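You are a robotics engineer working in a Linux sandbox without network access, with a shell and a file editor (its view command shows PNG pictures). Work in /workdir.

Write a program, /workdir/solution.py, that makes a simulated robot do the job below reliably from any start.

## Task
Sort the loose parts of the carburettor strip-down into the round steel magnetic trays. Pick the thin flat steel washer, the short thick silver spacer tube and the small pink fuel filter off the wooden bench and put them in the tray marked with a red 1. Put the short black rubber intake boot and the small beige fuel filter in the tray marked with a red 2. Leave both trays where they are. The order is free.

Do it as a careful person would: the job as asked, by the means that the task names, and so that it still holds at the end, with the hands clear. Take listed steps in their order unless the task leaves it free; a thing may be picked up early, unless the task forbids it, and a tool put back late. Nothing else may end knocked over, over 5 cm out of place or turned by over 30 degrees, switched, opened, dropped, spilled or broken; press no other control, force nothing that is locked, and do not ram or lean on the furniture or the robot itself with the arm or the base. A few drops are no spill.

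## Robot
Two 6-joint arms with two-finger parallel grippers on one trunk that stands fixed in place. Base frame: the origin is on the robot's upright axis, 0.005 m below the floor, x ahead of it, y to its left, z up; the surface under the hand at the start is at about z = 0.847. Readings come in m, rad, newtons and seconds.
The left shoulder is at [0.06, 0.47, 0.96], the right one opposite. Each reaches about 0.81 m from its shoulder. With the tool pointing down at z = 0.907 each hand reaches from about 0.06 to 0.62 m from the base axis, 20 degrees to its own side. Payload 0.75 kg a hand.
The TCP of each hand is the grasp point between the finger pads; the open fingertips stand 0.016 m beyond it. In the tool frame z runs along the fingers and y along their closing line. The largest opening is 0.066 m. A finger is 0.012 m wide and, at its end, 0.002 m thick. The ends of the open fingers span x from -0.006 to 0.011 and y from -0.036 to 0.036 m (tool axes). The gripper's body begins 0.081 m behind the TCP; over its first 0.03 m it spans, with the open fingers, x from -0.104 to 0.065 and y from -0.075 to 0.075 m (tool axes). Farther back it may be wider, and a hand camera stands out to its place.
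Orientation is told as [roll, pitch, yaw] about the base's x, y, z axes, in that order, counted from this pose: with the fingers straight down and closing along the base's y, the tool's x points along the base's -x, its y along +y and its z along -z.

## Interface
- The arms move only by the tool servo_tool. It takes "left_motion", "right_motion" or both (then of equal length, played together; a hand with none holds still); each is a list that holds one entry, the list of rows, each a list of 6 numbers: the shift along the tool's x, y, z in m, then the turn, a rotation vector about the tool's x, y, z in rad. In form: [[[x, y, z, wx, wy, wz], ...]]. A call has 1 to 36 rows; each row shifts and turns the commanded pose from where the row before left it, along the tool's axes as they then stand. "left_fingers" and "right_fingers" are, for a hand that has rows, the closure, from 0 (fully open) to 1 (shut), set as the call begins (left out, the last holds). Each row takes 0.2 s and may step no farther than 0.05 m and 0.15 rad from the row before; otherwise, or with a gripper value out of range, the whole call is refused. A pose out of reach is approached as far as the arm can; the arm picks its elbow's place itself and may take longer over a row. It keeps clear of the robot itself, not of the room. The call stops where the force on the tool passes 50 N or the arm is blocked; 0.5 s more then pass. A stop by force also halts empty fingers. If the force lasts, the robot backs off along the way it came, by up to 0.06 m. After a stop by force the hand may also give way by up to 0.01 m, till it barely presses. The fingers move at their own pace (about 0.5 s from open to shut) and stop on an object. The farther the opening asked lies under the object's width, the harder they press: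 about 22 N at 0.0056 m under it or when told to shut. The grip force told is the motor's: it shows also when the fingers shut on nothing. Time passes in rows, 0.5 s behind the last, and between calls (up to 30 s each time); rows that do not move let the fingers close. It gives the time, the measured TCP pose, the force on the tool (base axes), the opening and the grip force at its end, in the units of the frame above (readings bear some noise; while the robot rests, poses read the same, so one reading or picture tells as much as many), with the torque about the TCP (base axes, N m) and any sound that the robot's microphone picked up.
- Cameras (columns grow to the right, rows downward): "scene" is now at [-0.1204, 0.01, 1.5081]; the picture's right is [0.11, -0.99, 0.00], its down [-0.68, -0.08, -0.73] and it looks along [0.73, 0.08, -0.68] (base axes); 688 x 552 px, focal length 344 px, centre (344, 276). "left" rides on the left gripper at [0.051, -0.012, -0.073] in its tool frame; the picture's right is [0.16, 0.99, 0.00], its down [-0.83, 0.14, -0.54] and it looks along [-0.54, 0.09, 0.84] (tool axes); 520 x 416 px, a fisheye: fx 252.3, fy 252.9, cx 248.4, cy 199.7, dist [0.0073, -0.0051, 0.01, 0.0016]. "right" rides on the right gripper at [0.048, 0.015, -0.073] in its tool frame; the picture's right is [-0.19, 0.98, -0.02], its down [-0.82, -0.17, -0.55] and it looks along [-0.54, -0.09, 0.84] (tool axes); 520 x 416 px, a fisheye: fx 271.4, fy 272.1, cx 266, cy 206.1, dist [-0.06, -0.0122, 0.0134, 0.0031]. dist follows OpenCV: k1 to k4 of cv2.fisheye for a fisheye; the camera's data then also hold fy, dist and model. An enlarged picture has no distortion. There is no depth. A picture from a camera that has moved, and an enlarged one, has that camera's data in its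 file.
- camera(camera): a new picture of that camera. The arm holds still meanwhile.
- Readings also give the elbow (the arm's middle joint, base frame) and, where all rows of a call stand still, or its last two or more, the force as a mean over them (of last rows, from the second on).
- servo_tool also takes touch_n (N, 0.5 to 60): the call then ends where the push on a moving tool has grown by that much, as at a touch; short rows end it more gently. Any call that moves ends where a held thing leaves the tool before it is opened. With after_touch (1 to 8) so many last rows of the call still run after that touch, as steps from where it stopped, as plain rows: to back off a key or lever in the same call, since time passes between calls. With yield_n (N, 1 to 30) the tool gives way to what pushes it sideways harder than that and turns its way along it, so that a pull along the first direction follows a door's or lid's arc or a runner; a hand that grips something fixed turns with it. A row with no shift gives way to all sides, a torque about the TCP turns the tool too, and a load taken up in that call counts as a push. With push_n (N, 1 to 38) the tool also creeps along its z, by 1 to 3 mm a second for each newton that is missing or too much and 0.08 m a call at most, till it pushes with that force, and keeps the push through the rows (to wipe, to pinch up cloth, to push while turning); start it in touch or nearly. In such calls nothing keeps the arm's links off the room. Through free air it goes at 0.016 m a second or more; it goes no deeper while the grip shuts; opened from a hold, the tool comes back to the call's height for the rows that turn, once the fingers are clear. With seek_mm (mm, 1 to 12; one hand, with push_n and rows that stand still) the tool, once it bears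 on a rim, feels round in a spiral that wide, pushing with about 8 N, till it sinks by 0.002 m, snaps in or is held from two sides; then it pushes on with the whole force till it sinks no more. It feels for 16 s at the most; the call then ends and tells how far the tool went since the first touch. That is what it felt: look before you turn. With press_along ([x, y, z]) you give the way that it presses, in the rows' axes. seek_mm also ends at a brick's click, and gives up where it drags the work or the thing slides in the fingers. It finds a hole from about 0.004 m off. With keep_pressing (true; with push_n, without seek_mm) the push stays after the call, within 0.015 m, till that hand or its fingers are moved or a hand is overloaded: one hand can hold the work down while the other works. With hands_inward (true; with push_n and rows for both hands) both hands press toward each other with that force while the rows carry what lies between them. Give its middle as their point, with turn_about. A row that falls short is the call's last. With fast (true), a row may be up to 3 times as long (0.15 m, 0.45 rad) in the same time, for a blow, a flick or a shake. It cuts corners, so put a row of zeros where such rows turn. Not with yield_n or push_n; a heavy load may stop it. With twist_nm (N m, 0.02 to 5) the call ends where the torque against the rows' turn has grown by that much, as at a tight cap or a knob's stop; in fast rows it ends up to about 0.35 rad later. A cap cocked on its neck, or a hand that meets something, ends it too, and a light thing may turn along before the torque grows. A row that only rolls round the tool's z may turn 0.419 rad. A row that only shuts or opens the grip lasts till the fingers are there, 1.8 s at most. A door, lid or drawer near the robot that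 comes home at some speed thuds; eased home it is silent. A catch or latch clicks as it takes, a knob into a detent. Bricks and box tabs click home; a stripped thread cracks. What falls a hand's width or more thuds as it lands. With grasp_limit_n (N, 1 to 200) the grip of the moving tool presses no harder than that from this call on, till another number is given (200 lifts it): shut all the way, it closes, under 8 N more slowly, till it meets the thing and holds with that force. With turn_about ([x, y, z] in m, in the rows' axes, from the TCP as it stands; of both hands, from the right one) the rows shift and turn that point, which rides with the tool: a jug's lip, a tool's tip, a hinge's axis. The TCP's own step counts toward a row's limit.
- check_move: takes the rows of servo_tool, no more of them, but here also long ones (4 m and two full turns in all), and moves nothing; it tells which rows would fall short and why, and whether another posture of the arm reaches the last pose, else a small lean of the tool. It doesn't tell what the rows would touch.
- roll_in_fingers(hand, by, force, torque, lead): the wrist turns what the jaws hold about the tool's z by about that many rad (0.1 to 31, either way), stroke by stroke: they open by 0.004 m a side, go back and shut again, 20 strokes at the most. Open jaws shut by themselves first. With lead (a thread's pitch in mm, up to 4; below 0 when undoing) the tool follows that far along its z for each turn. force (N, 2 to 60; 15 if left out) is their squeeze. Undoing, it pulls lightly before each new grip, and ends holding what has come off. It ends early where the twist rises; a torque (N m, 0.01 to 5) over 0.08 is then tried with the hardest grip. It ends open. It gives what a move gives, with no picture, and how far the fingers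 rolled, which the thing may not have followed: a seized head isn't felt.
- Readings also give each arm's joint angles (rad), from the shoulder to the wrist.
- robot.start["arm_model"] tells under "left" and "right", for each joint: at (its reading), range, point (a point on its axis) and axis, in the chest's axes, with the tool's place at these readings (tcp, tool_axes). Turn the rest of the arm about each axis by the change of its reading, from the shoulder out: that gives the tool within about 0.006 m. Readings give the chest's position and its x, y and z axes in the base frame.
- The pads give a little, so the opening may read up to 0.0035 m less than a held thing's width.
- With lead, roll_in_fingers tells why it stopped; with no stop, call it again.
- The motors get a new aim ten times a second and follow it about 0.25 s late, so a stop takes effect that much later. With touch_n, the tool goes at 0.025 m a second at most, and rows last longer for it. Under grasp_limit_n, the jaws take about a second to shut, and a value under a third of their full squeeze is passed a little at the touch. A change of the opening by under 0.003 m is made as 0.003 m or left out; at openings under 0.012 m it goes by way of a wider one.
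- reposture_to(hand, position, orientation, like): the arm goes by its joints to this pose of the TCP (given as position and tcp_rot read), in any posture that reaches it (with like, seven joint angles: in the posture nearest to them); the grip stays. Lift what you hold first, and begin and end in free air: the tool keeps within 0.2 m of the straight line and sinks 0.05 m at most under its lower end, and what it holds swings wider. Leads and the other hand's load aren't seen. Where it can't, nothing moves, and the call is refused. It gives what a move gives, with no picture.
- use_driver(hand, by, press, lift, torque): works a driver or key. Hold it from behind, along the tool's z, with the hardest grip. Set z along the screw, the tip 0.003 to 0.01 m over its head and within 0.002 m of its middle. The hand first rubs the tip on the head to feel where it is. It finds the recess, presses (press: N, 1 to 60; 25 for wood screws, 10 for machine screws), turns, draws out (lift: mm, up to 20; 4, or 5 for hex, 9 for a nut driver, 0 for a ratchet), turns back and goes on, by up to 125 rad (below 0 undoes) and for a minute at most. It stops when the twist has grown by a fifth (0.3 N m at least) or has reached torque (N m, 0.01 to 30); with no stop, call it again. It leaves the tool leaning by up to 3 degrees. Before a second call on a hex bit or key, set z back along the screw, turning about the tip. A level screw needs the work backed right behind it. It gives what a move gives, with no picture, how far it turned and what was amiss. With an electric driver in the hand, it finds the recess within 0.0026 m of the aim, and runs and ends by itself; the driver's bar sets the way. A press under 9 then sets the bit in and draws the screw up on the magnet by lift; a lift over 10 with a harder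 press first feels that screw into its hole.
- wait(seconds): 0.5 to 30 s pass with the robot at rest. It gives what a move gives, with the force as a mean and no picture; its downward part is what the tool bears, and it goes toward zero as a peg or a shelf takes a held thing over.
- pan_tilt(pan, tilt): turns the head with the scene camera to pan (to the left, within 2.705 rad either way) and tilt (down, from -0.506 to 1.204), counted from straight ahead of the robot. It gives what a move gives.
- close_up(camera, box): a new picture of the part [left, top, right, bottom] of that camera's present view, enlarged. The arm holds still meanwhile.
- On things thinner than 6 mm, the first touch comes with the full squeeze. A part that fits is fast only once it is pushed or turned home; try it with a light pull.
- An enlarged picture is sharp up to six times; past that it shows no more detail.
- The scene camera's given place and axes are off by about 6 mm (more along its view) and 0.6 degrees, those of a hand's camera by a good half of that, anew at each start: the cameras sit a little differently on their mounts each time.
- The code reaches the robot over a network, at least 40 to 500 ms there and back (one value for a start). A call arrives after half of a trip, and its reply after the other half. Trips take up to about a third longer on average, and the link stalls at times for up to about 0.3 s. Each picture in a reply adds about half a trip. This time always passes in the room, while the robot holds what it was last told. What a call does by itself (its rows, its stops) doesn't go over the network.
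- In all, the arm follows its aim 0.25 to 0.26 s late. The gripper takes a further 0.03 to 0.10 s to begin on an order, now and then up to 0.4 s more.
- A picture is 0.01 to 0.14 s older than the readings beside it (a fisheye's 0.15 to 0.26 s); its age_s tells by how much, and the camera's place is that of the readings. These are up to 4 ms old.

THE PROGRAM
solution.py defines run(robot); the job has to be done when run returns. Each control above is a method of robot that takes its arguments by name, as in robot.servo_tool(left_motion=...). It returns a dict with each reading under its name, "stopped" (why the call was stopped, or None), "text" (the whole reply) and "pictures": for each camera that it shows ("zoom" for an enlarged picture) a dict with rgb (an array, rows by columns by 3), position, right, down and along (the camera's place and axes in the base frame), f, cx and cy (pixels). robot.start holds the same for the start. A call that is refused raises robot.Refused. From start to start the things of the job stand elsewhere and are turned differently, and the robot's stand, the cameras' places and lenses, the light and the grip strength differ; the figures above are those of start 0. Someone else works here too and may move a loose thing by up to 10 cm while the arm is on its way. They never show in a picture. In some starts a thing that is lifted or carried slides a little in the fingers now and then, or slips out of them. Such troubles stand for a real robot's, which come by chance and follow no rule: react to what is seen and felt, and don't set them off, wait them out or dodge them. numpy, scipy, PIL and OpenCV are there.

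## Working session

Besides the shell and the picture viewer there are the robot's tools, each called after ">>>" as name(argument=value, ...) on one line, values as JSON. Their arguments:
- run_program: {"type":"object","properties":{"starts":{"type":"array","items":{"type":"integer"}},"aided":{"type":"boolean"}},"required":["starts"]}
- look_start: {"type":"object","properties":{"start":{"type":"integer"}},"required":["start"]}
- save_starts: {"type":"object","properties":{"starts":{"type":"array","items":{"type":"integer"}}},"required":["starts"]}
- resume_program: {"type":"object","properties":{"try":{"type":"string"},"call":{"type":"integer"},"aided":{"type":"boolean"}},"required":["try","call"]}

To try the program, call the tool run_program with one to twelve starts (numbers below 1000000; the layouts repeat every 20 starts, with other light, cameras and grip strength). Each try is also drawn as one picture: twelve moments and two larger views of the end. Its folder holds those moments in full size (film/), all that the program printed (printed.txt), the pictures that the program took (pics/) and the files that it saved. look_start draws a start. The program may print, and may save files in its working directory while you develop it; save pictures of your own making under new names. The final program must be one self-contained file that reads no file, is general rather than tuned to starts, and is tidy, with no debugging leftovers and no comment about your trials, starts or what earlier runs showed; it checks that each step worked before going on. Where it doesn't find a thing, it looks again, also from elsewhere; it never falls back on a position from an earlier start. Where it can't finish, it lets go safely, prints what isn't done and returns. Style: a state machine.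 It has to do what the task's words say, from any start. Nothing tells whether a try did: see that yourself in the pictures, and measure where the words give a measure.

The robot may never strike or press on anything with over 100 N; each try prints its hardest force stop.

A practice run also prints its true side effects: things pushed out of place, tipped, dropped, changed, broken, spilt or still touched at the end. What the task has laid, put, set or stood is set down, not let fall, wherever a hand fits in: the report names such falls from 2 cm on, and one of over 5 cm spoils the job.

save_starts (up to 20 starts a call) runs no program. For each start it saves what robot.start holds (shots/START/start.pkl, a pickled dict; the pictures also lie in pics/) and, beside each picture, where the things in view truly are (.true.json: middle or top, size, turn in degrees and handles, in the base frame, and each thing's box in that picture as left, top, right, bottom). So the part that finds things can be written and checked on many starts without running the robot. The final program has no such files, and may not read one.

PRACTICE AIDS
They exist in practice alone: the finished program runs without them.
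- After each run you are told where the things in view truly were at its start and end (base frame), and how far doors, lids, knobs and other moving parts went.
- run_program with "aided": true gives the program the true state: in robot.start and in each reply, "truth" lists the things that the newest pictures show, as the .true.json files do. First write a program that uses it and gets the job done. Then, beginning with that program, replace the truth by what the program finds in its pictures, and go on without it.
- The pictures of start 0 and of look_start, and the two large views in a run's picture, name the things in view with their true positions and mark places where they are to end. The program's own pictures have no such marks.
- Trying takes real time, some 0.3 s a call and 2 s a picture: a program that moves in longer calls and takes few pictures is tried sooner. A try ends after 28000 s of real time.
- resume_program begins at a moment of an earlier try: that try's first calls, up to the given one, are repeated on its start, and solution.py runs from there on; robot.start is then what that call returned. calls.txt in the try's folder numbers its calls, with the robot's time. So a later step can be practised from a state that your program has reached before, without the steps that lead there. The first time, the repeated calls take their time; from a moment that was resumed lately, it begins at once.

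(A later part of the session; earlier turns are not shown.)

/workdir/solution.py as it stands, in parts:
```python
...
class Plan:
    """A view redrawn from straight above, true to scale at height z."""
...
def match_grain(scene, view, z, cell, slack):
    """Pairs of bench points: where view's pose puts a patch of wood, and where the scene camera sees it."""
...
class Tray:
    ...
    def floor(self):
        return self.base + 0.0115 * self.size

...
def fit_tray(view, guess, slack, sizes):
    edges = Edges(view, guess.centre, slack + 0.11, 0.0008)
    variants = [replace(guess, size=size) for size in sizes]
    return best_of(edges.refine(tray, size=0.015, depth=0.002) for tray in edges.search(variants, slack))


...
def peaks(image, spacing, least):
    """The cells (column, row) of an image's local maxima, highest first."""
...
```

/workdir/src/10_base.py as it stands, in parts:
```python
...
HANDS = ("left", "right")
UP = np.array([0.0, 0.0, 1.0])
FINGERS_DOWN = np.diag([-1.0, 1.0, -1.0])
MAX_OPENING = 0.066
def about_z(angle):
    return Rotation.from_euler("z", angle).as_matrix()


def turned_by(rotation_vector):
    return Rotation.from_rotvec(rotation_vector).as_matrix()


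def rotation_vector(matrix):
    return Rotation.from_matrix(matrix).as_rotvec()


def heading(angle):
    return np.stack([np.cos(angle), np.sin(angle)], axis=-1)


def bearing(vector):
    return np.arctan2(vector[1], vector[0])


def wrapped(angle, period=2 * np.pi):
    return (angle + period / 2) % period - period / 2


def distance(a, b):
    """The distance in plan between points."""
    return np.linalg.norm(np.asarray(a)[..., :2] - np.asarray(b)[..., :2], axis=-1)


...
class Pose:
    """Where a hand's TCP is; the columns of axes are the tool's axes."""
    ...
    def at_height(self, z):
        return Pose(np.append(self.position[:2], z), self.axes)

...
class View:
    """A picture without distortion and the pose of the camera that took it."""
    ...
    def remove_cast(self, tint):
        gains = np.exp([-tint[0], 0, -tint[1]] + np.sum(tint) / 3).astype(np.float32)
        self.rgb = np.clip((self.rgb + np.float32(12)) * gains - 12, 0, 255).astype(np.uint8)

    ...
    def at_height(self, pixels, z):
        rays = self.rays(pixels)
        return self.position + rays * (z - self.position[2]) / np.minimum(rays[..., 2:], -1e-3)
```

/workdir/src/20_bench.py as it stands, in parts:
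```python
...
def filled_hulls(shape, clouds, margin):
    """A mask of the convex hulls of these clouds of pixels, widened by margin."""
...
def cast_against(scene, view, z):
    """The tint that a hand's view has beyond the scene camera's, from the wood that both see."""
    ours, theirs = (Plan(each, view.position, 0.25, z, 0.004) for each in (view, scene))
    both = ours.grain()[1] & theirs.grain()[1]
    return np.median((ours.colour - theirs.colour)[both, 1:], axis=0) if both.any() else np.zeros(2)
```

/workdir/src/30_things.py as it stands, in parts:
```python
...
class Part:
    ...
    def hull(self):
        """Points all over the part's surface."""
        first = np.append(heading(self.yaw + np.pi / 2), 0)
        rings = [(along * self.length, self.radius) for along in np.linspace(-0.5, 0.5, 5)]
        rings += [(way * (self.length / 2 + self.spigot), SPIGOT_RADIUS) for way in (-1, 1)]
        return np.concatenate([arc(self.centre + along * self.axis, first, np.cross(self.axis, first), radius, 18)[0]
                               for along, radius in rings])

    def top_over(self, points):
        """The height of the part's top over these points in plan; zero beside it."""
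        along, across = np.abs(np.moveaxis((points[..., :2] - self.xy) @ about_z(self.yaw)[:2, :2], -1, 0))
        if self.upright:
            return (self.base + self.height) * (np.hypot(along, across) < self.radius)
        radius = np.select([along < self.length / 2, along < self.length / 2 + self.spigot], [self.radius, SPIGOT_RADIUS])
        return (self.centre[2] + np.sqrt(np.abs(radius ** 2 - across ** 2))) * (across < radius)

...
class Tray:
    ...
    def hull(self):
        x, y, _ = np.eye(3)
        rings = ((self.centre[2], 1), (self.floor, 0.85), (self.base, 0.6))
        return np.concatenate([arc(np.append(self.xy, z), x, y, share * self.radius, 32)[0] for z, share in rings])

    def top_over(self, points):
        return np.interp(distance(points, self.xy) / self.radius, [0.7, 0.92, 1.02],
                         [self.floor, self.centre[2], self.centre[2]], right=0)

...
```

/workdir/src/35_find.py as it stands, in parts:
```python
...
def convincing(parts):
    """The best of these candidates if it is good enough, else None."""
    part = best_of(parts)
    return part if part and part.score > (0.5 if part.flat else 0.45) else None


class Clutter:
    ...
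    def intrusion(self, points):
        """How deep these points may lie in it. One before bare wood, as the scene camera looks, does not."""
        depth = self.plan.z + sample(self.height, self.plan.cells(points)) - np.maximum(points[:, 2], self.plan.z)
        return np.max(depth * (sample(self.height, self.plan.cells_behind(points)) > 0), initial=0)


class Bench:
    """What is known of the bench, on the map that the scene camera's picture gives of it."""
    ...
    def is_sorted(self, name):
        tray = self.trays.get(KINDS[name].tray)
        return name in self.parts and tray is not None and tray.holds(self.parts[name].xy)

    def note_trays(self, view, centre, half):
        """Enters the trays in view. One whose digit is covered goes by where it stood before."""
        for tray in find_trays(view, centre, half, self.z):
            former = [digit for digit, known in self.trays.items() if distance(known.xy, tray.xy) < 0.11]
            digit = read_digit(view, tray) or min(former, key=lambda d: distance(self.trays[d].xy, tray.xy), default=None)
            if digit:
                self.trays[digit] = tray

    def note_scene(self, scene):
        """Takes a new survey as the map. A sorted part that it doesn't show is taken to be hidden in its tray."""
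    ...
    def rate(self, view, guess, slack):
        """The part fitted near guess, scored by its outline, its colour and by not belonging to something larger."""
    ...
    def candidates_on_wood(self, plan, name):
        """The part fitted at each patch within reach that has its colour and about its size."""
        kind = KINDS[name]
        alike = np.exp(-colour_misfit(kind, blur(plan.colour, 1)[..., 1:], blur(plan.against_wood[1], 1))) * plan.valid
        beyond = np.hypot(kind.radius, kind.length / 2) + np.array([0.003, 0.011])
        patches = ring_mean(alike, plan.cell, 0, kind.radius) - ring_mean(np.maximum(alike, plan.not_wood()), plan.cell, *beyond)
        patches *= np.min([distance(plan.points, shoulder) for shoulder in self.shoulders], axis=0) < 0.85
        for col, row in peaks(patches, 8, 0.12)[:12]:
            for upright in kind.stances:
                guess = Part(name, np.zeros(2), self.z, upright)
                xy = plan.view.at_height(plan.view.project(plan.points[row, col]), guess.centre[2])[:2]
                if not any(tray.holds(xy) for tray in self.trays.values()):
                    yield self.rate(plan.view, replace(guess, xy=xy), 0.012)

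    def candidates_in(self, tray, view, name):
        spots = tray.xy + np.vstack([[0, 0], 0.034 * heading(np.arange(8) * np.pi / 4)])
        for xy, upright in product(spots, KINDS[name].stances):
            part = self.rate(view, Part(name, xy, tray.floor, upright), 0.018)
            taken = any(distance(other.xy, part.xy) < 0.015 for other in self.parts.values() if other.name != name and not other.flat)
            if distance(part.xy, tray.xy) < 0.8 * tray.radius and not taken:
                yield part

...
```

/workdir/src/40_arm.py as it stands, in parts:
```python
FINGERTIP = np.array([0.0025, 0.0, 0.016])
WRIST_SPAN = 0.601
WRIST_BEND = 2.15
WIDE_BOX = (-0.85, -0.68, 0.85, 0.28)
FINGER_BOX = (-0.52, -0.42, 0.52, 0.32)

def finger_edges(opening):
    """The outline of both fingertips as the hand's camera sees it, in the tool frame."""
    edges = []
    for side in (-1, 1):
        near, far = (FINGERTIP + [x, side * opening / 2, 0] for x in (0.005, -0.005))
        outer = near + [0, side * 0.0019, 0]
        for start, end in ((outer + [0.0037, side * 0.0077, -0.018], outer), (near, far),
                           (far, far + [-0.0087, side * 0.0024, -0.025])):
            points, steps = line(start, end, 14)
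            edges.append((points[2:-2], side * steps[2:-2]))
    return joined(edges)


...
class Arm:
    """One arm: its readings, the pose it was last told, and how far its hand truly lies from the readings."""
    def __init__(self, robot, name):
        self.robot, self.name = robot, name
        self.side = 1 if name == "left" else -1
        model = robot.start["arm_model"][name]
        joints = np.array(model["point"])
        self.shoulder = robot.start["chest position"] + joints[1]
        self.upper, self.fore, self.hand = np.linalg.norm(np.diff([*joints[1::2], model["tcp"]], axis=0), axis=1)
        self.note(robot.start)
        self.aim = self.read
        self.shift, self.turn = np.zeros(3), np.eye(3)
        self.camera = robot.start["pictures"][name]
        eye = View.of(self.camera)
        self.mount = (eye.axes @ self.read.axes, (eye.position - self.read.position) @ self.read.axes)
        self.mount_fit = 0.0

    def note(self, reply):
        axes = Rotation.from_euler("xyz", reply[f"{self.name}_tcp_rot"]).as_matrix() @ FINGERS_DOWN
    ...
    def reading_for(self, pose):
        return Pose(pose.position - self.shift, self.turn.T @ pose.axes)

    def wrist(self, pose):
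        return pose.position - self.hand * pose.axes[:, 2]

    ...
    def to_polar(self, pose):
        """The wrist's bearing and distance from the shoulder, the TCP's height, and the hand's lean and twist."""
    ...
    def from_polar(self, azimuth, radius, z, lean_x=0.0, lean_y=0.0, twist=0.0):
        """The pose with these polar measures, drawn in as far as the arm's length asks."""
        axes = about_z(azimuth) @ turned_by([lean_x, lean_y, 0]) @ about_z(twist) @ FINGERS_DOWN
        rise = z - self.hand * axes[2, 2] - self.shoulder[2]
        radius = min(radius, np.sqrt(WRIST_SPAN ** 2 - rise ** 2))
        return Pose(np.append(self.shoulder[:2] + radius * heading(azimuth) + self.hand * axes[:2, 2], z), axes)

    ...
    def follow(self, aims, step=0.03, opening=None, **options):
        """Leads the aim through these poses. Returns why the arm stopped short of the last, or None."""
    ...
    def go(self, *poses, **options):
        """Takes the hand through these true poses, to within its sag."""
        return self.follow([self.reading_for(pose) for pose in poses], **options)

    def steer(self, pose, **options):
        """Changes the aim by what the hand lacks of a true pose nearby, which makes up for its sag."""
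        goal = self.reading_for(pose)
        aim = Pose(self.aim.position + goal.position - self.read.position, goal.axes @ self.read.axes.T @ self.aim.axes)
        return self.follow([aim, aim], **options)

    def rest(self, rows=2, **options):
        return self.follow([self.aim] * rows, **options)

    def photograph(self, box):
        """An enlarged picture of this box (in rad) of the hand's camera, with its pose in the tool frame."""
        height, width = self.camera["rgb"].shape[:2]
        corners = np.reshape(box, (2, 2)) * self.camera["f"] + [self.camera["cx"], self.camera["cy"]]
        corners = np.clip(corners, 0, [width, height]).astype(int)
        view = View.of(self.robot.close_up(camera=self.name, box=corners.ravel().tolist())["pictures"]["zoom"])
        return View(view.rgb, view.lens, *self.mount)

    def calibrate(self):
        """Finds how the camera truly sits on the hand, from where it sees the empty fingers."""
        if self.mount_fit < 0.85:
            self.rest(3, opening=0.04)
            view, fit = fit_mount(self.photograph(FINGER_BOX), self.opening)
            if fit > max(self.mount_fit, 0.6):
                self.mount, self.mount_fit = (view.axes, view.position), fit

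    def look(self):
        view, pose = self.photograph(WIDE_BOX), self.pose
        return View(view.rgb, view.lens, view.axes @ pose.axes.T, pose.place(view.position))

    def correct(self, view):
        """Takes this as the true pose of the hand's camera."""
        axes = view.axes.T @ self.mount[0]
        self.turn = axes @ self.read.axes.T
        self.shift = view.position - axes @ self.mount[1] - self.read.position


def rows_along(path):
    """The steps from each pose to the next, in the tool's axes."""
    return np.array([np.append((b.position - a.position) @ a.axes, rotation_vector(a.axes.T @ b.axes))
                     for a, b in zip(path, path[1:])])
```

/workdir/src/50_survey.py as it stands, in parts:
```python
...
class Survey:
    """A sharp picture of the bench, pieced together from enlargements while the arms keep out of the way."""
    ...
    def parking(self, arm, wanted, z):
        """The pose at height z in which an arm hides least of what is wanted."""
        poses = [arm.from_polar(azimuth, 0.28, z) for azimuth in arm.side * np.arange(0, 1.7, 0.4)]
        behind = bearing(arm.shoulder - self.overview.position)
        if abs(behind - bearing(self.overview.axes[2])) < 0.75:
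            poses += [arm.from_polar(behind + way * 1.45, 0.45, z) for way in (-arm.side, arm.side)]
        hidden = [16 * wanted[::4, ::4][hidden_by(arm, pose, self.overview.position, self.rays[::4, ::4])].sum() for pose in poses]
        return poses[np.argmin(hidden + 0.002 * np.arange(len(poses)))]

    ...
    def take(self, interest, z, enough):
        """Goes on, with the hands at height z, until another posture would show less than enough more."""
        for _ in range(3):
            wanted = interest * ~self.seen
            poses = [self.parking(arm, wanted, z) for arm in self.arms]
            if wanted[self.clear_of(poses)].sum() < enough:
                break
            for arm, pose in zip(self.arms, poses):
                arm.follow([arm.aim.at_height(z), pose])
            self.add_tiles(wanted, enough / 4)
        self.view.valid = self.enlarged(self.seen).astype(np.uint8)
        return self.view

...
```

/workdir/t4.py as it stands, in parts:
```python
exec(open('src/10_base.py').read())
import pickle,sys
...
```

View /workdir/v/a.png

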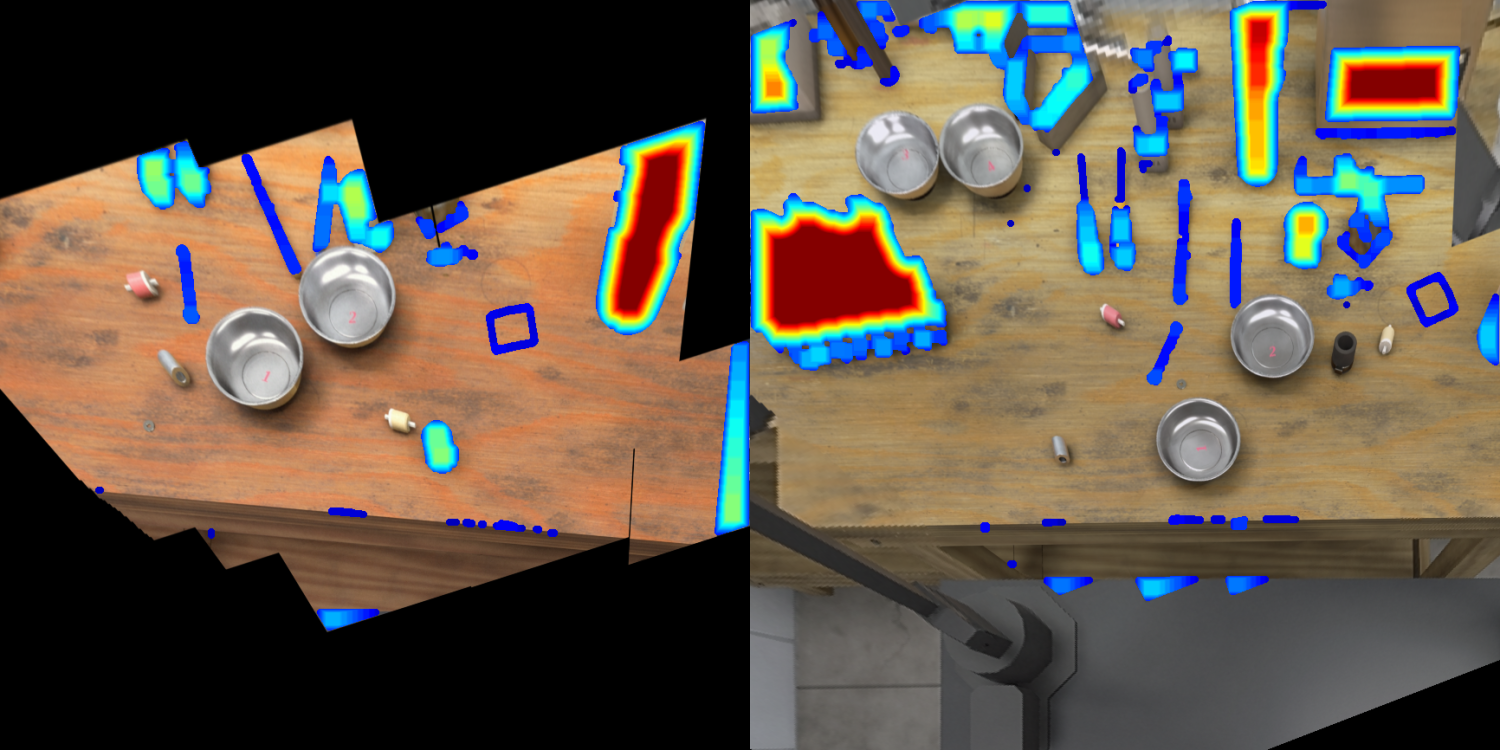

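```bash
cd /workdir && python3 - <<'E'
s=open('src/35_find.py').read()
s=s.replace("yield self.rate(plan.view, replace(guess, xy=xy), 0.012)","yield self.rate(plan.view, replace(guess, xy=xy), 0.004 + kind.length / 2)")
s=s.replace("peaks(patches, 8, 0.12)[:12]","peaks(patches, 8, 0.12)[:24 // len(kind.stances)]")
s=s.replace("part.score > (0.5 if part.flat else 0.45)","part.score > 0.48")
open('src/35_find.py','w').write(s)

s=open('src/10_base.py').read()
s=s.replace('''    return Rotation.from_euler("z", angle).as_matrix()''','''    c, s = np.cos(angle), np.sin(angle)
    return np.array([[c, -s, 0], [s, c, 0], [0, 0, 1]])''')
open('src/10_base.py','w').write(s)

s=open('src/40_arm.py').read()
s=s.replace('''WRIST_BEND = 2.15
''','''FINGER = np.array([FINGERTIP + [x * (0.005 + 0.33 * depth), y * min(0.002 + 0.43 * depth, 0.03), -depth]
                   for depth, x, y in product((0, 0.004, 0.008, 0.013, 0.02, 0.03, 0.04, 0.055, 0.075), (-1, 0, 1), (0, 1))])
HAND_BODY = np.array([*product((-0.03, 0, 0.03), np.linspace(-0.078, 0.078, 11), [-0.077]),
                      *product((0.045, 0.063), np.linspace(-0.03, 0.03, 5), (-0.066, -0.085, -0.11)),
                      *product((-0.115, -0.09, -0.065), (-0.03, 0, 0.03), [-0.098]),
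                      *product((-0.045, 0.045), (-0.04, 0, 0.04), (-0.15, -0.2))])
''')
s=s.replace('''def finger_edges(opening):''','''def finger_points(opening):
    """Points on each of the two fingers, in the tool frame."""
    return [(FINGER + [0, opening / 2, 0]) * [1, side, 1] for side in (-1, 1)]


def finger_edges(opening):''')
s=s.replace('''        self.mount_fit = 0.0
''','''        self.mount_fit = 0.0
        self.cast = np.zeros(2)
''')
a=s.index('    def steer('); b=s.index('    def rest(')
s=s[:a]+'''    def steer(self, pose, **options):
        """Aims past a true pose nearby by as much as the hand now trails its aim, which makes up for its sag."""
        goal = self.reading_for(pose)
        lag = np.clip(self.aim.position - self.read.position, [-0.015, -0.015, -0.012], 0.02)
        twist = np.clip(rotation_vector(self.aim.axes @ self.read.axes.T), -0.07, 0.07)
        aim = Pose(goal.position + lag, turned_by(twist) @ goal.axes)
        return self.follow([aim, aim], **options)

    def is_at(self, pose, near, level=0.2):
        shift, turn = rows_along([self.pose, pose]).reshape(2, 3)
        return np.linalg.norm(shift) < near and abs(turn[0]) < level

    def settle(self, pose, **options):
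        """Brings the hand to a true pose in free air. Tells whether it got near."""
        for _ in range(4):
            self.steer(pose, step=0.015, **options)
            if self.is_at(pose, 0.003, 0.008):
                break
        return self.is_at(pose, 0.012)

    def lower(self, pose):
        """Eases the hand down to a true pose, or until something bears it. Returns how far above it stays."""
        for _ in range(6):
            self.steer(pose, step=0.005, touch_n=14)
            if self.pose.position[2] - pose.position[2] < 0.0015:
                break
        return self.pose.position[2] - pose.position[2]

    def bear_down(self):
        """Lets the hand sink until it rests lightly on what is below."""
        self.rest(6, push_n=2, press_along=(-UP @ self.aim.axes).tolist())
        self.aim = self.aim.at_height(self.read.position[2])

'''+s[b:]
a=s.index('    def look(self)'); b=s.index('    def correct(')
s=s[:a]+'''    def look(self, box=WIDE_BOX):
        """What the hand's camera sees past the fingers, with its pose on the map."""
        view, pose = self.photograph(box), self.pose
        view.remove_cast(self.cast)
        fingers = filled_hulls(view.valid.shape, map(view.project, finger_points(self.opening)), 0.015 * view.lens[0, 0])
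        return View(view.rgb, view.lens, view.axes @ pose.axes.T, pose.place(view.position), np.uint8(~fingers))

    def look_at(self, point, half=0.045):
        """An enlarged look at what lies within half of a point."""
        ray = self.mount[0] @ ((point - self.pose.position) @ self.pose.axes - self.mount[1])
        angles = np.clip(heading(bearing(ray)) * np.arctan2(np.hypot(*ray[:2]), ray[2]), [-0.8, -0.6], [0.8, 0.6])
        spread = np.clip(half / np.linalg.norm(ray), 0.17, 0.6)
        return self.look([*(angles - spread), *(angles + spread)])

'''+s[b:]
open('src/40_arm.py','w').write(s)
E
cat > src/60_plan.py <<'E'


PITCHES = np.radians(np.arange(0, 51, 5))
TWISTS = np.radians(np.arange(-90, 91, 15))
NOTHING = np.zeros((0, 3))


@dataclass(frozen=True, eq=False)
class Hold:
    """A hand's pose at a part where it is taken or set down, the part's width there and the fingers' play beside it."""

    arm: Arm
    pose: Pose
    part: Part
    width: float
    play: float
    cost: float

    @property
    def opening(self):
        return min(self.width + 2 * self.play, MAX_OPENING)

    @property
    def pitch(self):
        return np.arccos(np.clip(-self.pose.axes[2, 2], -1, 1))

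    @property
    def closing(self):
        return bearing(self.pose.axes[:, 1])

    @property
    def load(self):
        """The part's surface in the tool frame."""
        return (self.part.hull() - self.pose.position) @ self.pose.axes


def hand_axes(closing, pitch):
    """The tool's axes when it closes level along this bearing and leans with its camera's side down."""
    return about_z(closing - np.pi / 2) @ turned_by([0, -pitch, 0]) @ FINGERS_DOWN


def viewing_pose(pose, z):
    """A pose at height z from which the hand's camera sees past the fingers what lies under pose."""
    return pose.at_height(z).moved(0.03 * np.cross(UP, pose.axes[:, 1]))


def strain(arm, pose):
    """How awkward a pose is for an arm; infinite beyond its reach."""
    reading = arm.reading_for(pose)
    _, radius, _, lean_x, lean_y, twist = arm.to_polar(reading)
    span = np.linalg.norm(arm.wrist(reading) - arm.shoulder)
    if span > WRIST_SPAN - 0.002 or radius < 0.15 or abs(twist) > 2.2:
        return np.inf
    return np.sum(np.square([max(0, span - 0.53) / 0.03, max(0, 0.25 - radius) / 0.04, lean_x / 0.4, lean_y / 0.45, twist / 1.2]))


def clash(bench, pose, opening, floor, name=None, load=NOTHING):
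    """How badly the hand and its load crowd anything that rises above floor, but the named part."""
    points = pose.place(np.concatenate([*finger_points(opening), HAND_BODY, load]))
    things = [*bench.trays.values(), *(part for part in bench.parts.values() if part.name != name)]
    around = np.column_stack([heading(np.arange(6) * np.pi / 3), -np.ones(6)])
    cost = 0
    for margin, weight in ((0, 20), (0.003, 4), (0.007, 1)):
        near = (points[:, None] + margin * around).reshape(-1, 3)
        depth = max(np.max(thing.top_over(near) - np.maximum(near[:, 2], floor), initial=0) for thing in things) if things else 0
        cost += weight * (np.sqrt(depth / 0.005) + np.sqrt(bench.clutter.intrusion(near) / 0.05))
    return cost


def cheapest(bench, holds, loaded=False):
    """The best of these holds once it counts what they would touch; None if none is within reach."""
    best = None
    for hold in sorted(holds, key=lambda hold: hold.cost)[:400]:
        if hold.cost >= (best.cost if best else np.inf):
            break
        cost = hold.cost + clash(bench, hold.pose, hold.opening, hold.part.base, hold.part.name, hold.load if loaded else NOTHING)
        if best is None or cost < best.cost:
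            best = replace(hold, cost=cost)
    return best


def ways_to_close(arm, part):
    """Bearings along which the fingers can close on a part, each with the part's yaw once held, its width and a cost."""
    if part.upright:
        square = bearing(part.xy - arm.shoulder[:2]) + np.pi / 2
        return [(square + twist, square + twist - (0 if part.flat else np.pi / 2), 2 * part.radius, 0) for twist in TWISTS]
    across = [(part.yaw + side + skew, part.yaw + skew, 2 * part.radius, (skew / 0.18) ** 2)
              for side, skew in product((-np.pi / 2, np.pi / 2), (0, -0.2, 0.2, -0.4, 0.4))]
    by_ends = [(part.yaw + side, part.yaw, part.length + 2 * part.spigot, 7 if part.spigot else 3) for side in (0, np.pi)]
    return across + by_ends


def grip_point(part, pitch):
    """The point of the tool frame that lies at the part's centre when the fingers hold it.

    A flat part is pinched with the fingertips on the bench, and a standing one above what sticks out at its foot.
    """
    if part.flat:
        x, held_at, tips_at = min(0.004, 0.013 * pitch), part.height / 2, 0
    elif part.upright:
        x, held_at, tips_at = 0, 0.7 * part.height, 0.4 * part.height
    else:
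        x, held_at, tips_at = 0, part.height / 2, 0.003
    depth = (held_at - tips_at - (0.005 - x) * np.sin(pitch)) / np.cos(pitch)
    return FINGERTIP + [x, 0, -depth] + (held_at - part.height / 2) * np.array([np.sin(pitch), 0, np.cos(pitch)])


def tilt_cost(part, tilt):
    """The cost of setting a part down tilted by this much; a standing one would topple."""
    return (tilt / (0.07 if part.upright and not part.flat else 0.25)) ** 2


def reach_over(arm, point):
    """For each pitch, the hand's pose at a point with its fingers leaning away from the shoulder."""
    return [Pose(point, hand_axes(bearing(point - arm.shoulder) + np.pi / 2, pitch)) for pitch in PITCHES]


def plan_grip(bench, arms, part, goal):
    """The best hold on a part for an arm that can also bring it to the point goal."""
    holds = []
    for arm in arms:
        at_goal = np.array([strain(arm, pose) for pose in reach_over(arm, goal)])
        for pitch, (closing, yaw, width, cost) in product(PITCHES, ways_to_close(arm, part)):
            axes = hand_axes(closing, pitch)
            pose = Pose(part.centre - axes @ grip_point(part, pitch), axes)
            cost += strain(arm, pose) + np.min(at_goal + tilt_cost(part, PITCHES - pitch)) + part.flat * (pitch / 0.2) ** 2
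            holds += [Hold(arm, pose, replace(part, yaw=yaw), width, play, cost + tight) for play, tight in ((0.008, 0), (0.004, 2))]
    return cheapest(bench, holds)


def tray_spots(tray, yaw):
    """Places in a tray with their costs: best to one side of the middle, which leaves room for the next part."""
    offsets = [(0, 0.02, 0), (0.012, 0.02, 0.6), (-0.012, 0.02, 0.6), (0, 0.026, 1), (0, 0.008, 2), (0.024, 0, 3)]
    return [(tray.xy + side * about_z(yaw)[:2, :2] @ [along, across], cost)
            for side, (along, across, cost) in product((-1, 1), offsets)]


def plan_release(bench, grip, floor, spots):
    """The best hold for setting a held part down at height floor. spots gives places and costs for a yaw of the part."""
    arm, load, holds = grip.arm, grip.load, []
    square = bearing(np.mean([xy for xy, _ in spots(0)], axis=0) - arm.shoulder[:2]) + np.pi / 2
    for pitch, closing in product(PITCHES, square + TWISTS):
        axes, yaw = hand_axes(closing, pitch), grip.part.yaw + closing - grip.closing
        lowest = np.min(np.concatenate([load, FINGER]) @ axes[2])
        for xy, cost in spots(yaw):
            pose = Pose(np.append(xy - axes[:2] @ load.mean(axis=0), floor - lowest), axes)
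            cost += strain(arm, pose) + tilt_cost(grip.part, pitch - grip.pitch)
            holds.append(Hold(arm, pose, replace(grip.part, xy=xy, base=floor, yaw=yaw, score=0), grip.width, 0.003, cost))
    return cheapest(bench, holds, loaded=True)


def safe_height(bench, arm, pose, name, load):
    """The least height, from that of pose up, at which the hand clears everything on its way there."""
    for z in pose.position[2] + np.arange(0, 0.16, 0.03):
        start, end = (arm.to_polar(each.at_height(z - SAG)) for each in (arm.pose, pose))
        way = [arm.from_polar(*polar) for polar in np.linspace(start, end, 20)]
        if max(clash(bench, each, MAX_OPENING, bench.z, name, load) for each in way) < 3:
            break
    return z
E
cat > src/70_job.py <<'E'


GRIP_FORCE = 10
MOST_APPROACHES = 8
HOVER = 0.085


class State(Enum):
    SURVEY = auto()
    MEASURE = auto()
    CHOOSE = auto()
    SEARCH = auto()
    APPROACH = auto()
    GRASP = auto()
    CARRY = auto()
    RELEASE = auto()
    CHECK = auto()
    FINISH = auto()
    DONE = auto()


class Job:
    """The state machine. Each state has a method of its name, which returns the next state."""

    def __init__(self, robot):
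        self.robot = robot
        self.arms = [Arm(robot, name) for name in HANDS]
        self.top = np.clip(max(arm.read.position[2] for arm in self.arms), 1.15, 1.21)
        self.scene = self.bench = self.grip = self.place = None
        self.entered, self.approaches = Counter(), Counter()
        self.surveyed, self.handing_over, self.breadth = False, False, 0.35

    def run(self):
        state = State.SURVEY
        while state is not State.DONE:
            self.entered[state] += 1
            state = getattr(self, state.name.lower())()

    def survey(self):
        """Maps the bench with the scene camera."""
        survey = Survey(self.robot, self.arms, self.robot.start["pictures"]["scene"])
        interest = survey.interest([self.bench.z] if self.bench else [0.83, 0.99], self.breadth)
        self.scene, self.surveyed = survey.take(interest, self.top, 0.01 / self.breadth), True
        if self.bench is None:
            return State.MEASURE
        self.bench.note_scene(self.scene)
        return State.CHOOSE

    def measure(self):
        """Finds the bench's height from where a hand's camera and the scene camera see the same wood."""
        middle = self.scene.at_height(self.scene.lens[:2, 2], 0.9)
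        for swing, arm in product((0, 0.4, -0.4), sorted(self.arms, key=lambda arm: distance(arm.shoulder, middle))):
            self.make_room(arm)
            aim = arm.from_polar(bearing(middle - arm.shoulder) + swing, 0.36, self.top, lean_y=-0.3)
            arm.follow([aim, aim])
            arm.calibrate()
            z = bench_height(self.scene, arm)
            if z is not None:
                self.bench = Bench(self.scene, z, [arm.shoulder for arm in self.arms])
                self.bench.note_scene(self.scene)
                return State.CHOOSE
        return State.FINISH

    def choose(self):
        """Picks the next part and the hold on it, or decides to look again."""
        bench = self.bench
        for name in self.unsorted():
            if name in bench.parts and KINDS[name].tray in bench.trays and self.approaches[name] < MOST_APPROACHES:
                if self.plan(bench.parts[name], self.arms):
                    return State.APPROACH
        if not self.surveyed:
            return State.SURVEY
        missing = any(name not in bench.parts for name in KINDS) or any(digit not in bench.trays for digit in TRAYS)
        return State.SEARCH if missing and self.entered[State.SEARCH] < 3 else State.FINISH

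    def search(self):
        """Looks with the hands' cameras for what the scene camera doesn't show, first behind the trays."""
        bench, eye = self.bench, self.scene.position[:2]
        spots = [bench.trays[digit].xy + 0.06 * heading(bearing(bench.trays[digit].xy - eye)) for digit in TRAYS if digit in bench.trays]
        spots += [bench.middle + about_z(bearing(self.scene.axes[2]))[:2, :2] @ [ahead, aside]
                  for ahead, aside in product((-0.12, 0.05), (0.3, 0.1, -0.1, -0.3))]
        known = len(bench.parts) + len(bench.trays)
        for xy in spots:
            view = self.look_down_on(xy)
            if view:
                bench.note_trays(view, xy, 0.25)
                for name in [name for name in KINDS if name not in bench.parts]:
                    self.spot(self.viewer, view, name)
            if len(bench.parts) + len(bench.trays) > known:
                return State.CHOOSE
        self.breadth *= 1.5
        return State.SURVEY

    def approach(self):
        """Goes over the part and makes sure that it is still there."""
        arm, bench, name = self.grip.arm, self.bench, self.grip.part.name
        self.approaches[name] += 1
        self.surveyed = False
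        if not self.travel(arm, viewing_pose(self.grip.pose, bench.z + HOVER)):
            return State.CHOOSE
        arm.calibrate()
        view = self.localise(arm, 0.05) or arm.look()
        if not (self.confirm(arm, name) or self.spot(arm, view, name)):
            return State.SURVEY
        moved = distance(bench.parts[name].xy, self.grip.part.xy) > 0.02
        return State.GRASP if not moved and self.plan(bench.parts[name], [arm]) else State.CHOOSE

    def grasp(self):
        """Takes a last look from just above the part, closes on it and lifts it."""
        grip, bench = self.grip, self.bench
        arm, part = grip.arm, grip.part
        arm.go(grip.pose.at_height(bench.z + HOVER), opening=grip.opening)
        if arm.settle(grip.pose.moved(0.03 * UP)):
            self.localise(arm, 0.02)
            seen = self.confirm(arm, part.name)
            if seen and (part.upright or abs(wrapped(seen.yaw - part.yaw, np.pi)) < 0.6):
                pose = grip.pose.moved(seen.centre - part.centre)
                if arm.lower(pose.moved(0.004 * part.flat * UP)) < 0.005:
                    if part.flat:
                        arm.bear_down()
                    arm.rest(6, opening=0, grasp_limit_n=GRIP_FORCE)
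                    arm.go(pose.moved(0.025 * UP), step=0.008)
                    if self.holding():
                        return State.CARRY
                    arm.lower(pose.moved(0.002 * UP))
        self.let_go(arm, grip.opening)
        return State.CHOOSE

    def carry(self):
        """Brings the part over its tray, and plans its place there by what the hand's camera shows."""
        arm, bench, name = self.grip.arm, self.bench, self.grip.part.name
        self.place = self.plan_place()
        arrived = self.travel(arm, viewing_pose(self.place.pose, self.carrying_height()), self.grip)
        if not self.holding():
            return self.lost()
        self.sure_of_height = self.localise(arm, 0.04) is not None
        if arrived and not self.handing_over:
            self.inspect_tray(arm, KINDS[name].tray)
        self.place = self.plan_place()
        self.travel(arm, self.place.pose.at_height(self.carrying_height()), self.grip)
        return State.RELEASE if self.holding() else self.lost()

    def release(self):
        """Sets the part down and lets go of it."""
        arm, place = self.place.arm, self.place
        arm.settle(place.pose.moved(0.03 * UP))
        if not self.holding():
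            return self.lost()
        gap = 0.0005 if self.sure_of_height else 0.008
        if arm.lower(place.pose.moved(gap * UP)) + gap > 0.004:
            arm.bear_down()
        self.bench.parts[place.part.name] = place.part
        self.let_go(arm, place.opening)
        return State.CHOOSE if self.handing_over else State.CHECK

    def check(self):
        """Looks whether the part lies in its tray."""
        arm, bench, name = self.place.arm, self.bench, self.place.part.name
        pose = viewing_pose(self.place.pose, bench.z + HOVER + 0.02)
        arm.go(pose, pose, opening=MAX_OPENING)
        self.inspect_tray(arm, KINDS[name].tray)
        return State.CHOOSE if bench.parts[name].score else State.SURVEY

    def finish(self):
        for arm in self.arms:
            arm.follow([arm.aim.at_height(self.top)], opening=MAX_OPENING)
        for name in self.unsorted():
            print(f"Not done: the {name} is not in tray {KINDS[name].tray}.")
        return State.DONE

    def unsorted(self):
        return [name for name in KINDS if not (self.bench and self.bench.is_sorted(name))]

    def plan(self, part, arms):
        """Plans the hold on a part. If no arm reaches both it and its tray, it is first laid where both arms reach."""
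        tray = self.bench.trays[KINDS[part.name].tray]
        self.grip = plan_grip(self.bench, arms, part, np.append(tray.xy, tray.floor + 0.02))
        self.handing_over = self.grip is None and len(arms) > 1 and distance(part.xy, self.between_arms()) > 0.15
        if self.handing_over:
            self.grip = plan_grip(self.bench, arms, part, self.between_arms())
        return self.grip is not None

    def between_arms(self):
        return np.array([0.42, 0, self.bench.z + 0.02])

    def plan_place(self):
        """Where to set the held part down; back where it was if nowhere else will do."""
        bench, grip = self.bench, self.grip
        if self.handing_over:
            place = plan_release(bench, grip, bench.z, lambda yaw: bench.free_spots(self.between_arms()))
        else:
            tray = bench.trays[KINDS[grip.part.name].tray]
            place = plan_release(bench, grip, tray.floor, lambda yaw: tray_spots(tray, yaw))
        return place or grip

    def carrying_height(self):
        """The TCP's height at which the held part passes over a tray's rim."""
        return self.bench.z + 0.06 + self.place.pose.position[2] - self.place.part.base

    def holding(self):
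        return 0.55 * self.grip.width < self.grip.arm.opening < self.grip.width + 0.005

    def lost(self):
        self.let_go(self.grip.arm, MAX_OPENING)
        return State.SURVEY

    def let_go(self, arm, opening):
        arm.rest(4, opening=opening)
        arm.go(arm.pose.at_height(max(arm.pose.position[2], self.bench.z + HOVER)), step=0.015)

    def make_room(self, arm):
        """Takes the other arm to its own side."""
        other, = (each for each in self.arms if each is not arm)
        if other.aim.position[2] < self.top - 0.02 or other.side * other.to_polar(other.aim)[0] < 0.3:
            other.park(other.from_polar(0.4 * other.side, 0.28, self.top))

    def travel(self, arm, pose, grip=None):
        """Takes a hand, and what it holds by grip, over everything on the way to pose. Tells whether it got there."""
        self.make_room(arm)
        if arm.aim.position[2] > self.top - 0.02:
            arm.follow([arm.from_polar(arm.to_polar(pose)[0], 0.3, self.top)])
        z = min(safe_height(self.bench, arm, pose, *((grip.part.name, grip.load) if grip else (None, NOTHING))), self.top - 0.04)
        arm.go(arm.pose.at_height(max(z, arm.pose.position[2])), pose.at_height(z), pose, pose, step=0.02 if grip else 0.03)
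        return arm.is_at(pose, 0.045)

    def look_down_on(self, xy):
        point = np.append(xy, self.bench.z + 0.02)
        options = [(strain(arm, pose), arm, pose) for arm in self.arms for pose in reach_over(arm, point)]
        cost, self.viewer, pose = min(options, key=lambda option: option[0])
        if np.isfinite(cost) and self.travel(self.viewer, viewing_pose(pose, self.bench.z + 0.14)):
            self.viewer.rest(opening=MAX_OPENING)
            return self.localise(self.viewer, 0.05)
        return None

    def localise(self, arm, slack):
        """Corrects an arm's pose by what its camera sees of the wood. Returns that view, or None."""
        view = localise(self.scene, arm.look(), self.bench.z, slack)
        if view:
            arm.correct(view)
            cast = cast_against(self.scene, view, self.bench.z)
            view.remove_cast(cast)
            arm.cast = arm.cast + cast
        return view

    def confirm(self, arm, name, guess=None):
        """Looks closely at where a part is thought to be, and enters it if it is there."""
        guess = guess or self.bench.parts[name]
        part = self.bench.confirm(arm.look_at(guess.centre), guess)
        if part:
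            self.bench.parts[name] = part
        return part

    def spot(self, arm, view, name):
        """Looks for a part anywhere in a hand's view, and then closely at what is most like it."""
        bench = self.bench
        likely = list(bench.candidates_on_wood(Plan(view, arm.pose.position, 0.22, bench.z, 0.0015), name))
        for tray in bench.trays.values():
            if distance(tray.xy, arm.pose.position) < 0.15:
                likely += bench.candidates_in(tray, view, name)
        likely.sort(key=lambda part: -part.score)
        return any(self.confirm(arm, name, guess) for guess in likely[:3] if guess.score > 0.3)

    def inspect_tray(self, arm, digit):
        """Enters where a tray and the parts in it now are."""
        bench, tray = self.bench, self.bench.trays[digit]
        inside = [part for part in bench.parts.values() if tray.holds(part.xy)]
        view = arm.look_at(np.append(tray.xy, tray.floor), 0.09)
        seen = fit_tray(view, tray, 0.03, [tray.size])
        if seen.score > 0.35:
            bench.trays[digit] = tray = replace(tray, xy=seen.xy)
        for part in inside:
            found = bench.confirm(view, part) or convincing(bench.candidates_in(tray, view, part.name))
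            bench.parts[part.name] = found or part


def run(robot):
    Job(robot).run()
E
python3 - <<'E'
s=open('/workdir/src/40_arm.py').read()
s=s.replace('WRIST_SPAN = 0.601\n','WRIST_SPAN = 0.601\nSAG = 0.012\n')
s=s.replace('''    def rest(self''','''    def park(self, aim):
        """Rises, drawing the hand in, and swings round to a high aim."""
        azimuth, radius, z, *_ = self.to_polar(self.aim)
        top = aim.position[2]
        self.follow([self.aim.at_height(min(z + 0.05, top)), self.from_polar(azimuth, min(radius, 0.33), top), aim])

    def rest(self''')
open('/workdir/src/40_arm.py','w').write(s)
s=open('/workdir/src/50_survey.py').read()
s=s.replace("arm.follow([arm.aim.at_height(z), pose])","arm.park(pose)").replace("behind + way * 1.45, 0.45, z)","behind + way * 1.45, 0.42, z, lean_y=-0.2)")
s+='''

def bench_height(scene, arm):
    """The height at which the scene camera's map of the wood puts the hand as high as it is read; or None."""
    view, eye = arm.look(), scene.position[2]
    z = max(np.arange(0.76, 1.07, 0.03), key=lambda z: len(match_grain(scene, view, z, 0.003, 0.075)[0]))
    for _ in range(4):
        found = localise(scene, view, z, 0.075)
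        if found is None:
            return None
        arm.correct(found)
        if abs(arm.shift[2]) < 0.003:
            break
        z = eye - (eye - z) * (eye - arm.read.position[2]) / (eye - arm.pose.position[2])
    return z
'''
open('/workdir/src/50_survey.py','w').write(s)
E
cat > overlay.py <<'E'


# ---- development overlay
import pickle, traceback
np.set_printoptions(precision=1,suppress=True,linewidth=200)
_L=[]; _S=[]
def log(*a): _L.append(' '.join(str(x) for x in a))
def say(*a): log('!!',*a); _S.append(' '.join(str(x) for x in a))
def _wrap(cls,name,after,before=lambda *a,**k:None):
    f=getattr(cls,name)
    def g(self,*a,**k):
        b=before(self,*a,**k); r=f(self,*a,**k); after(self,r,b,*a,**k); return r
    setattr(cls,name,g)
def _hold(h):
    p=h.arm.to_polar(h.pose); return f"{h.arm.name[0]} {h.part.name} p{np.degrees(h.pitch):.0f} tw{np.degrees(p[5]):.0f} r{p[1]:.3f} w{h.width*1e3:.0f}+{h.play*1e3:.0f} c{h.cost:.1f}"
_T=[]
def _state(n):
    def after(j,r,b):
        x=''
        if n in('survey','measure','search') and j.bench:
            B=j.bench; x=f"z{B.z:.3f} s{B.size:.2f} {''.join(sorted(B.trays))} "+' '.join(f"{k[:4]}{p.score:.2f}@{p.xy[0]:.3f},{p.xy[1]:.3f}" for k,p in B.parts.items())
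        if n=='survey':
            v=j.scene; k=j.entered[State.SURVEY]
            pickle.dump(dict(mosaic=(cv2.imencode('.jpg',v.rgb,[1,97])[1],v.lens,v.axes,v.position,v.valid[::2,::2])),open(f'scene{k}.pkl','wb'))
        if r in(State.APPROACH,State.GRASP): x=_hold(j.grip)
        if n=='grasp': x=f'opening {j.grip.arm.opening}'
        if r is State.RELEASE: x=_hold(j.place)+f' opening {j.grip.arm.opening}'
        if n=='check':
            p=j.bench.parts.get(j.place.part.name)
            if p: x=f"{p.score:.2f} moved {distance(p.xy,j.place.part.xy)*1e3:.0f}"
        log(f'== {n} -> {r.name}',x)
        usual={'survey':'MEASURE CHOOSE','measure':'CHOOSE','choose':'APPROACH SURVEY FINISH','approach':'GRASP','grasp':'CARRY','carry':'RELEASE','release':'CHECK','check':'CHOOSE','finish':'DONE'}
        if r.name not in usual.get(n,''): say(n,j.grip.part.name[:5] if j.grip else '','->',r.name)
    _wrap(Job,n,after)
for _s in State:
    if _s is not State.DONE: _state(_s.name.lower())
def _err(a,pose):
    R=about_z(a.to_polar(pose)[0]); return f"{(a.pose.position-pose.position)@R*1e3}{np.degrees(rows_along([pose,a.pose])[0,3:])} lag{(a.read.position-a.aim.position)@R*1e3} F{a.reply[a.name+'_force']}"
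_wrap(Arm,'note',lambda a,r,b,reply:setattr(a,'reply',reply))
_wrap(Arm,'follow',lambda a,r,b,*x,**k:r and (log if 'as much as was asked' in r else say)('stop',a.reply['t'],r[:110],a.reply[a.name+'_force']))
_wrap(Arm,'settle',lambda a,r,b,pose,**k:log('  settle',r,_err(a,pose)))
_wrap(Arm,'lower',lambda a,r,b,pose,**k:log('  lower',a.reply['t'],_err(a,pose)))
_wrap(Arm,'bear_down',lambda a,r,b:log('  bear',_err(a,b)),lambda a:a.pose)
_wrap(Arm,'calibrate',lambda a,r,b:b[0]<.85 and (log if a.mount_fit>=.85 else say)('  cal',a.name,(a.mount[1]-b[1])*1e3,round(a.mount_fit,2)),lambda a:(a.mount_fit,a.mount[1]))
_wrap(Job,'travel',lambda j,r,b,a,pose,*x:(log if r else say)('  travel',r,_err(a,pose)))
_wrap(Job,'localise',lambda j,r,b,a,*x:log('  loc',_err(a,b).split(' lag')[0],'wrist',(a.wrist(a.pose)-a.wrist(b))*1e3) if r else say('noloc',j.grip and j.grip.part.name[:5],x),lambda j,a,*x:a.pose)
_V=[]
def _conf(B,r,b,view,part):
    q=r or B.rate(view,part,.012)
    if view is not B.scene: _V.append((dict(view.__dict__,rgb=cv2.imencode('.png',view.rgb)[1],valid=cv2.imencode('.png',view.valid)[1]),q.__dict__,{k:t.__dict__ for k,t in B.trays.items()},{k:t.__dict__ for k,t in B.parts.items()},B.z))
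    log('  confirm',len(_V)-1 if view is not B.scene else 'scene',part.name,bool(r),f'{q.score:.2f}',(q.xy-part.xy)*1e3)
_wrap(Bench,'confirm',_conf)
def run(robot):
    try: Job(robot).run()
    except Exception: print(traceback.format_exc()[-900:])
    open('log.txt','w').write('\n'.join(_L)); pickle.dump(_V,open('views.pkl','wb')); print('; '.join(_S)[:700])
E
cat > mk.sh <<'E'
cat src/*.py $1 > solution.py && python3 -c "exec(open('solution.py').read())"
E
sh mk.sh overlay.py
```

```text
(no output)
```

>>> run_program(starts=[0])

```text
start 0: the program ran to its end; ended at 389 s after 324 calls; force stops 0; side effects: none; picture: runs/008_start0/film.png
truly, at the start (base frame, m): steel washer middle [0.568, 0.244, 0.848], turned -68.0 degrees; magnetic tray 1 top [0.464, 0.071, 0.858], turned -95.0 degrees; intake boot middle [0.418, -0.075, 0.865], turned -40.0 degrees; magnetic tray 2 top [0.582, -0.176, 0.858], turned 85.0 degrees; spacer middle [0.616, 0.205, 0.859], turned -134.0 degrees; fuel filter middle [0.445, 0.254, 0.858], turned 48.0 degrees; fuel filter middle [0.379, -0.154, 0.858], turned -150.0 degrees; magnetic tray middle [0.464, 0.071, 0.865], turned -95.0 degrees; magnetic tray middle [0.582, -0.176, 0.863], turned 85.0 degrees; jet spanner middle [0.649, 0.091, 0.849], turned -1.0 degrees; brass brush middle [0.652, 0.043, 0.859], turned -4.0 degrees
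truly, at the end (base frame, m): steel washer middle [0.446, 0.082, 0.859], turned -110.0 degrees; magnetic tray 1 top [0.456, 0.067, 0.858], turned -95.0 degrees; intake boot middle [0.576, -0.164, 0.876], turned -63.0 degrees; magnetic tray 2 top [0.582, -0.176, 0.858], turned 85.0 degrees; spacer middle [0.482, 0.089, 0.869], turned -72.0 degrees; fuel filter middle [0.452, 0.049, 0.868], turned -25.0 degrees; fuel filter middle [0.596, -0.195, 0.868], turned -169.0 degrees; measuring jug middle [0.554, -0.499, 0.915], turned -166.0 degrees; hardened old gasket middle [0.585, -0.346, 0.848]; float bowl middle [0.643, 0.526, 0.864], turned -87.0 degrees; choke lever middle [0.658, 0.642, 0.916], turned to -0.0 degrees (shut 0.0, open 72.0); float bowl middle [0.639, 0.596, 0.864], turned -87.0 degrees; throttle lever middle [0.704, 0.632, 0.942], turned to -0.0 degrees (shut 0.0, open 55.0); carburettor bank middle [0.686, 0.633, 0.899], turned -87.0 degrees; float bowl middle [0.636, 0.666, 0.864], turned -87.0 degrees
truly, parts that move: choke lever turns from 0 (shut) to 72 (open) degrees: -0 at the start, -0 to -0 on the way, -0 at the end; third drain screw turns from 0 (shut) to 360 (open) degrees: 0 at the start, 0 to 0 on the way, 0 at the end; throttle lever turns from 0 (shut) to 55 (open) degrees: -0 at the start, -0 to -0 on the way, -0 at the end; fourth drain screw turns from 0 (shut) to 360 (open) degrees: 0 at the start, 0 to 0 on the way, 0 at the end; caliper slider slides from 0 (shut) to 140 (open) mm: 56.2 at the start, 56.2 to 56.2 on the way, 56.2 at the end
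stop 102.7 the arm fell short [-0.3, 0.8, -7.9]; grasp space -> CHOOSE; grasp space -> CHOOSE; stop 142.6 the arm fell short [4.3, -1.9, 4.3]; noloc space (0.04,); stop 231.5 the arm fell short [-1.8, -2.2, -9.1]; grasp boot -> CHOOSE; grasp boot -> CHOOSE; grasp boot -> CHOOSE; grasp boot -> CHOOSE; grasp boot -> CHOOSE; grasp boot -> CHOOSE; grasp boot -> CHOOSE; stop 352.0 the arm fell short [3.6, 3.0, 6.5]
```

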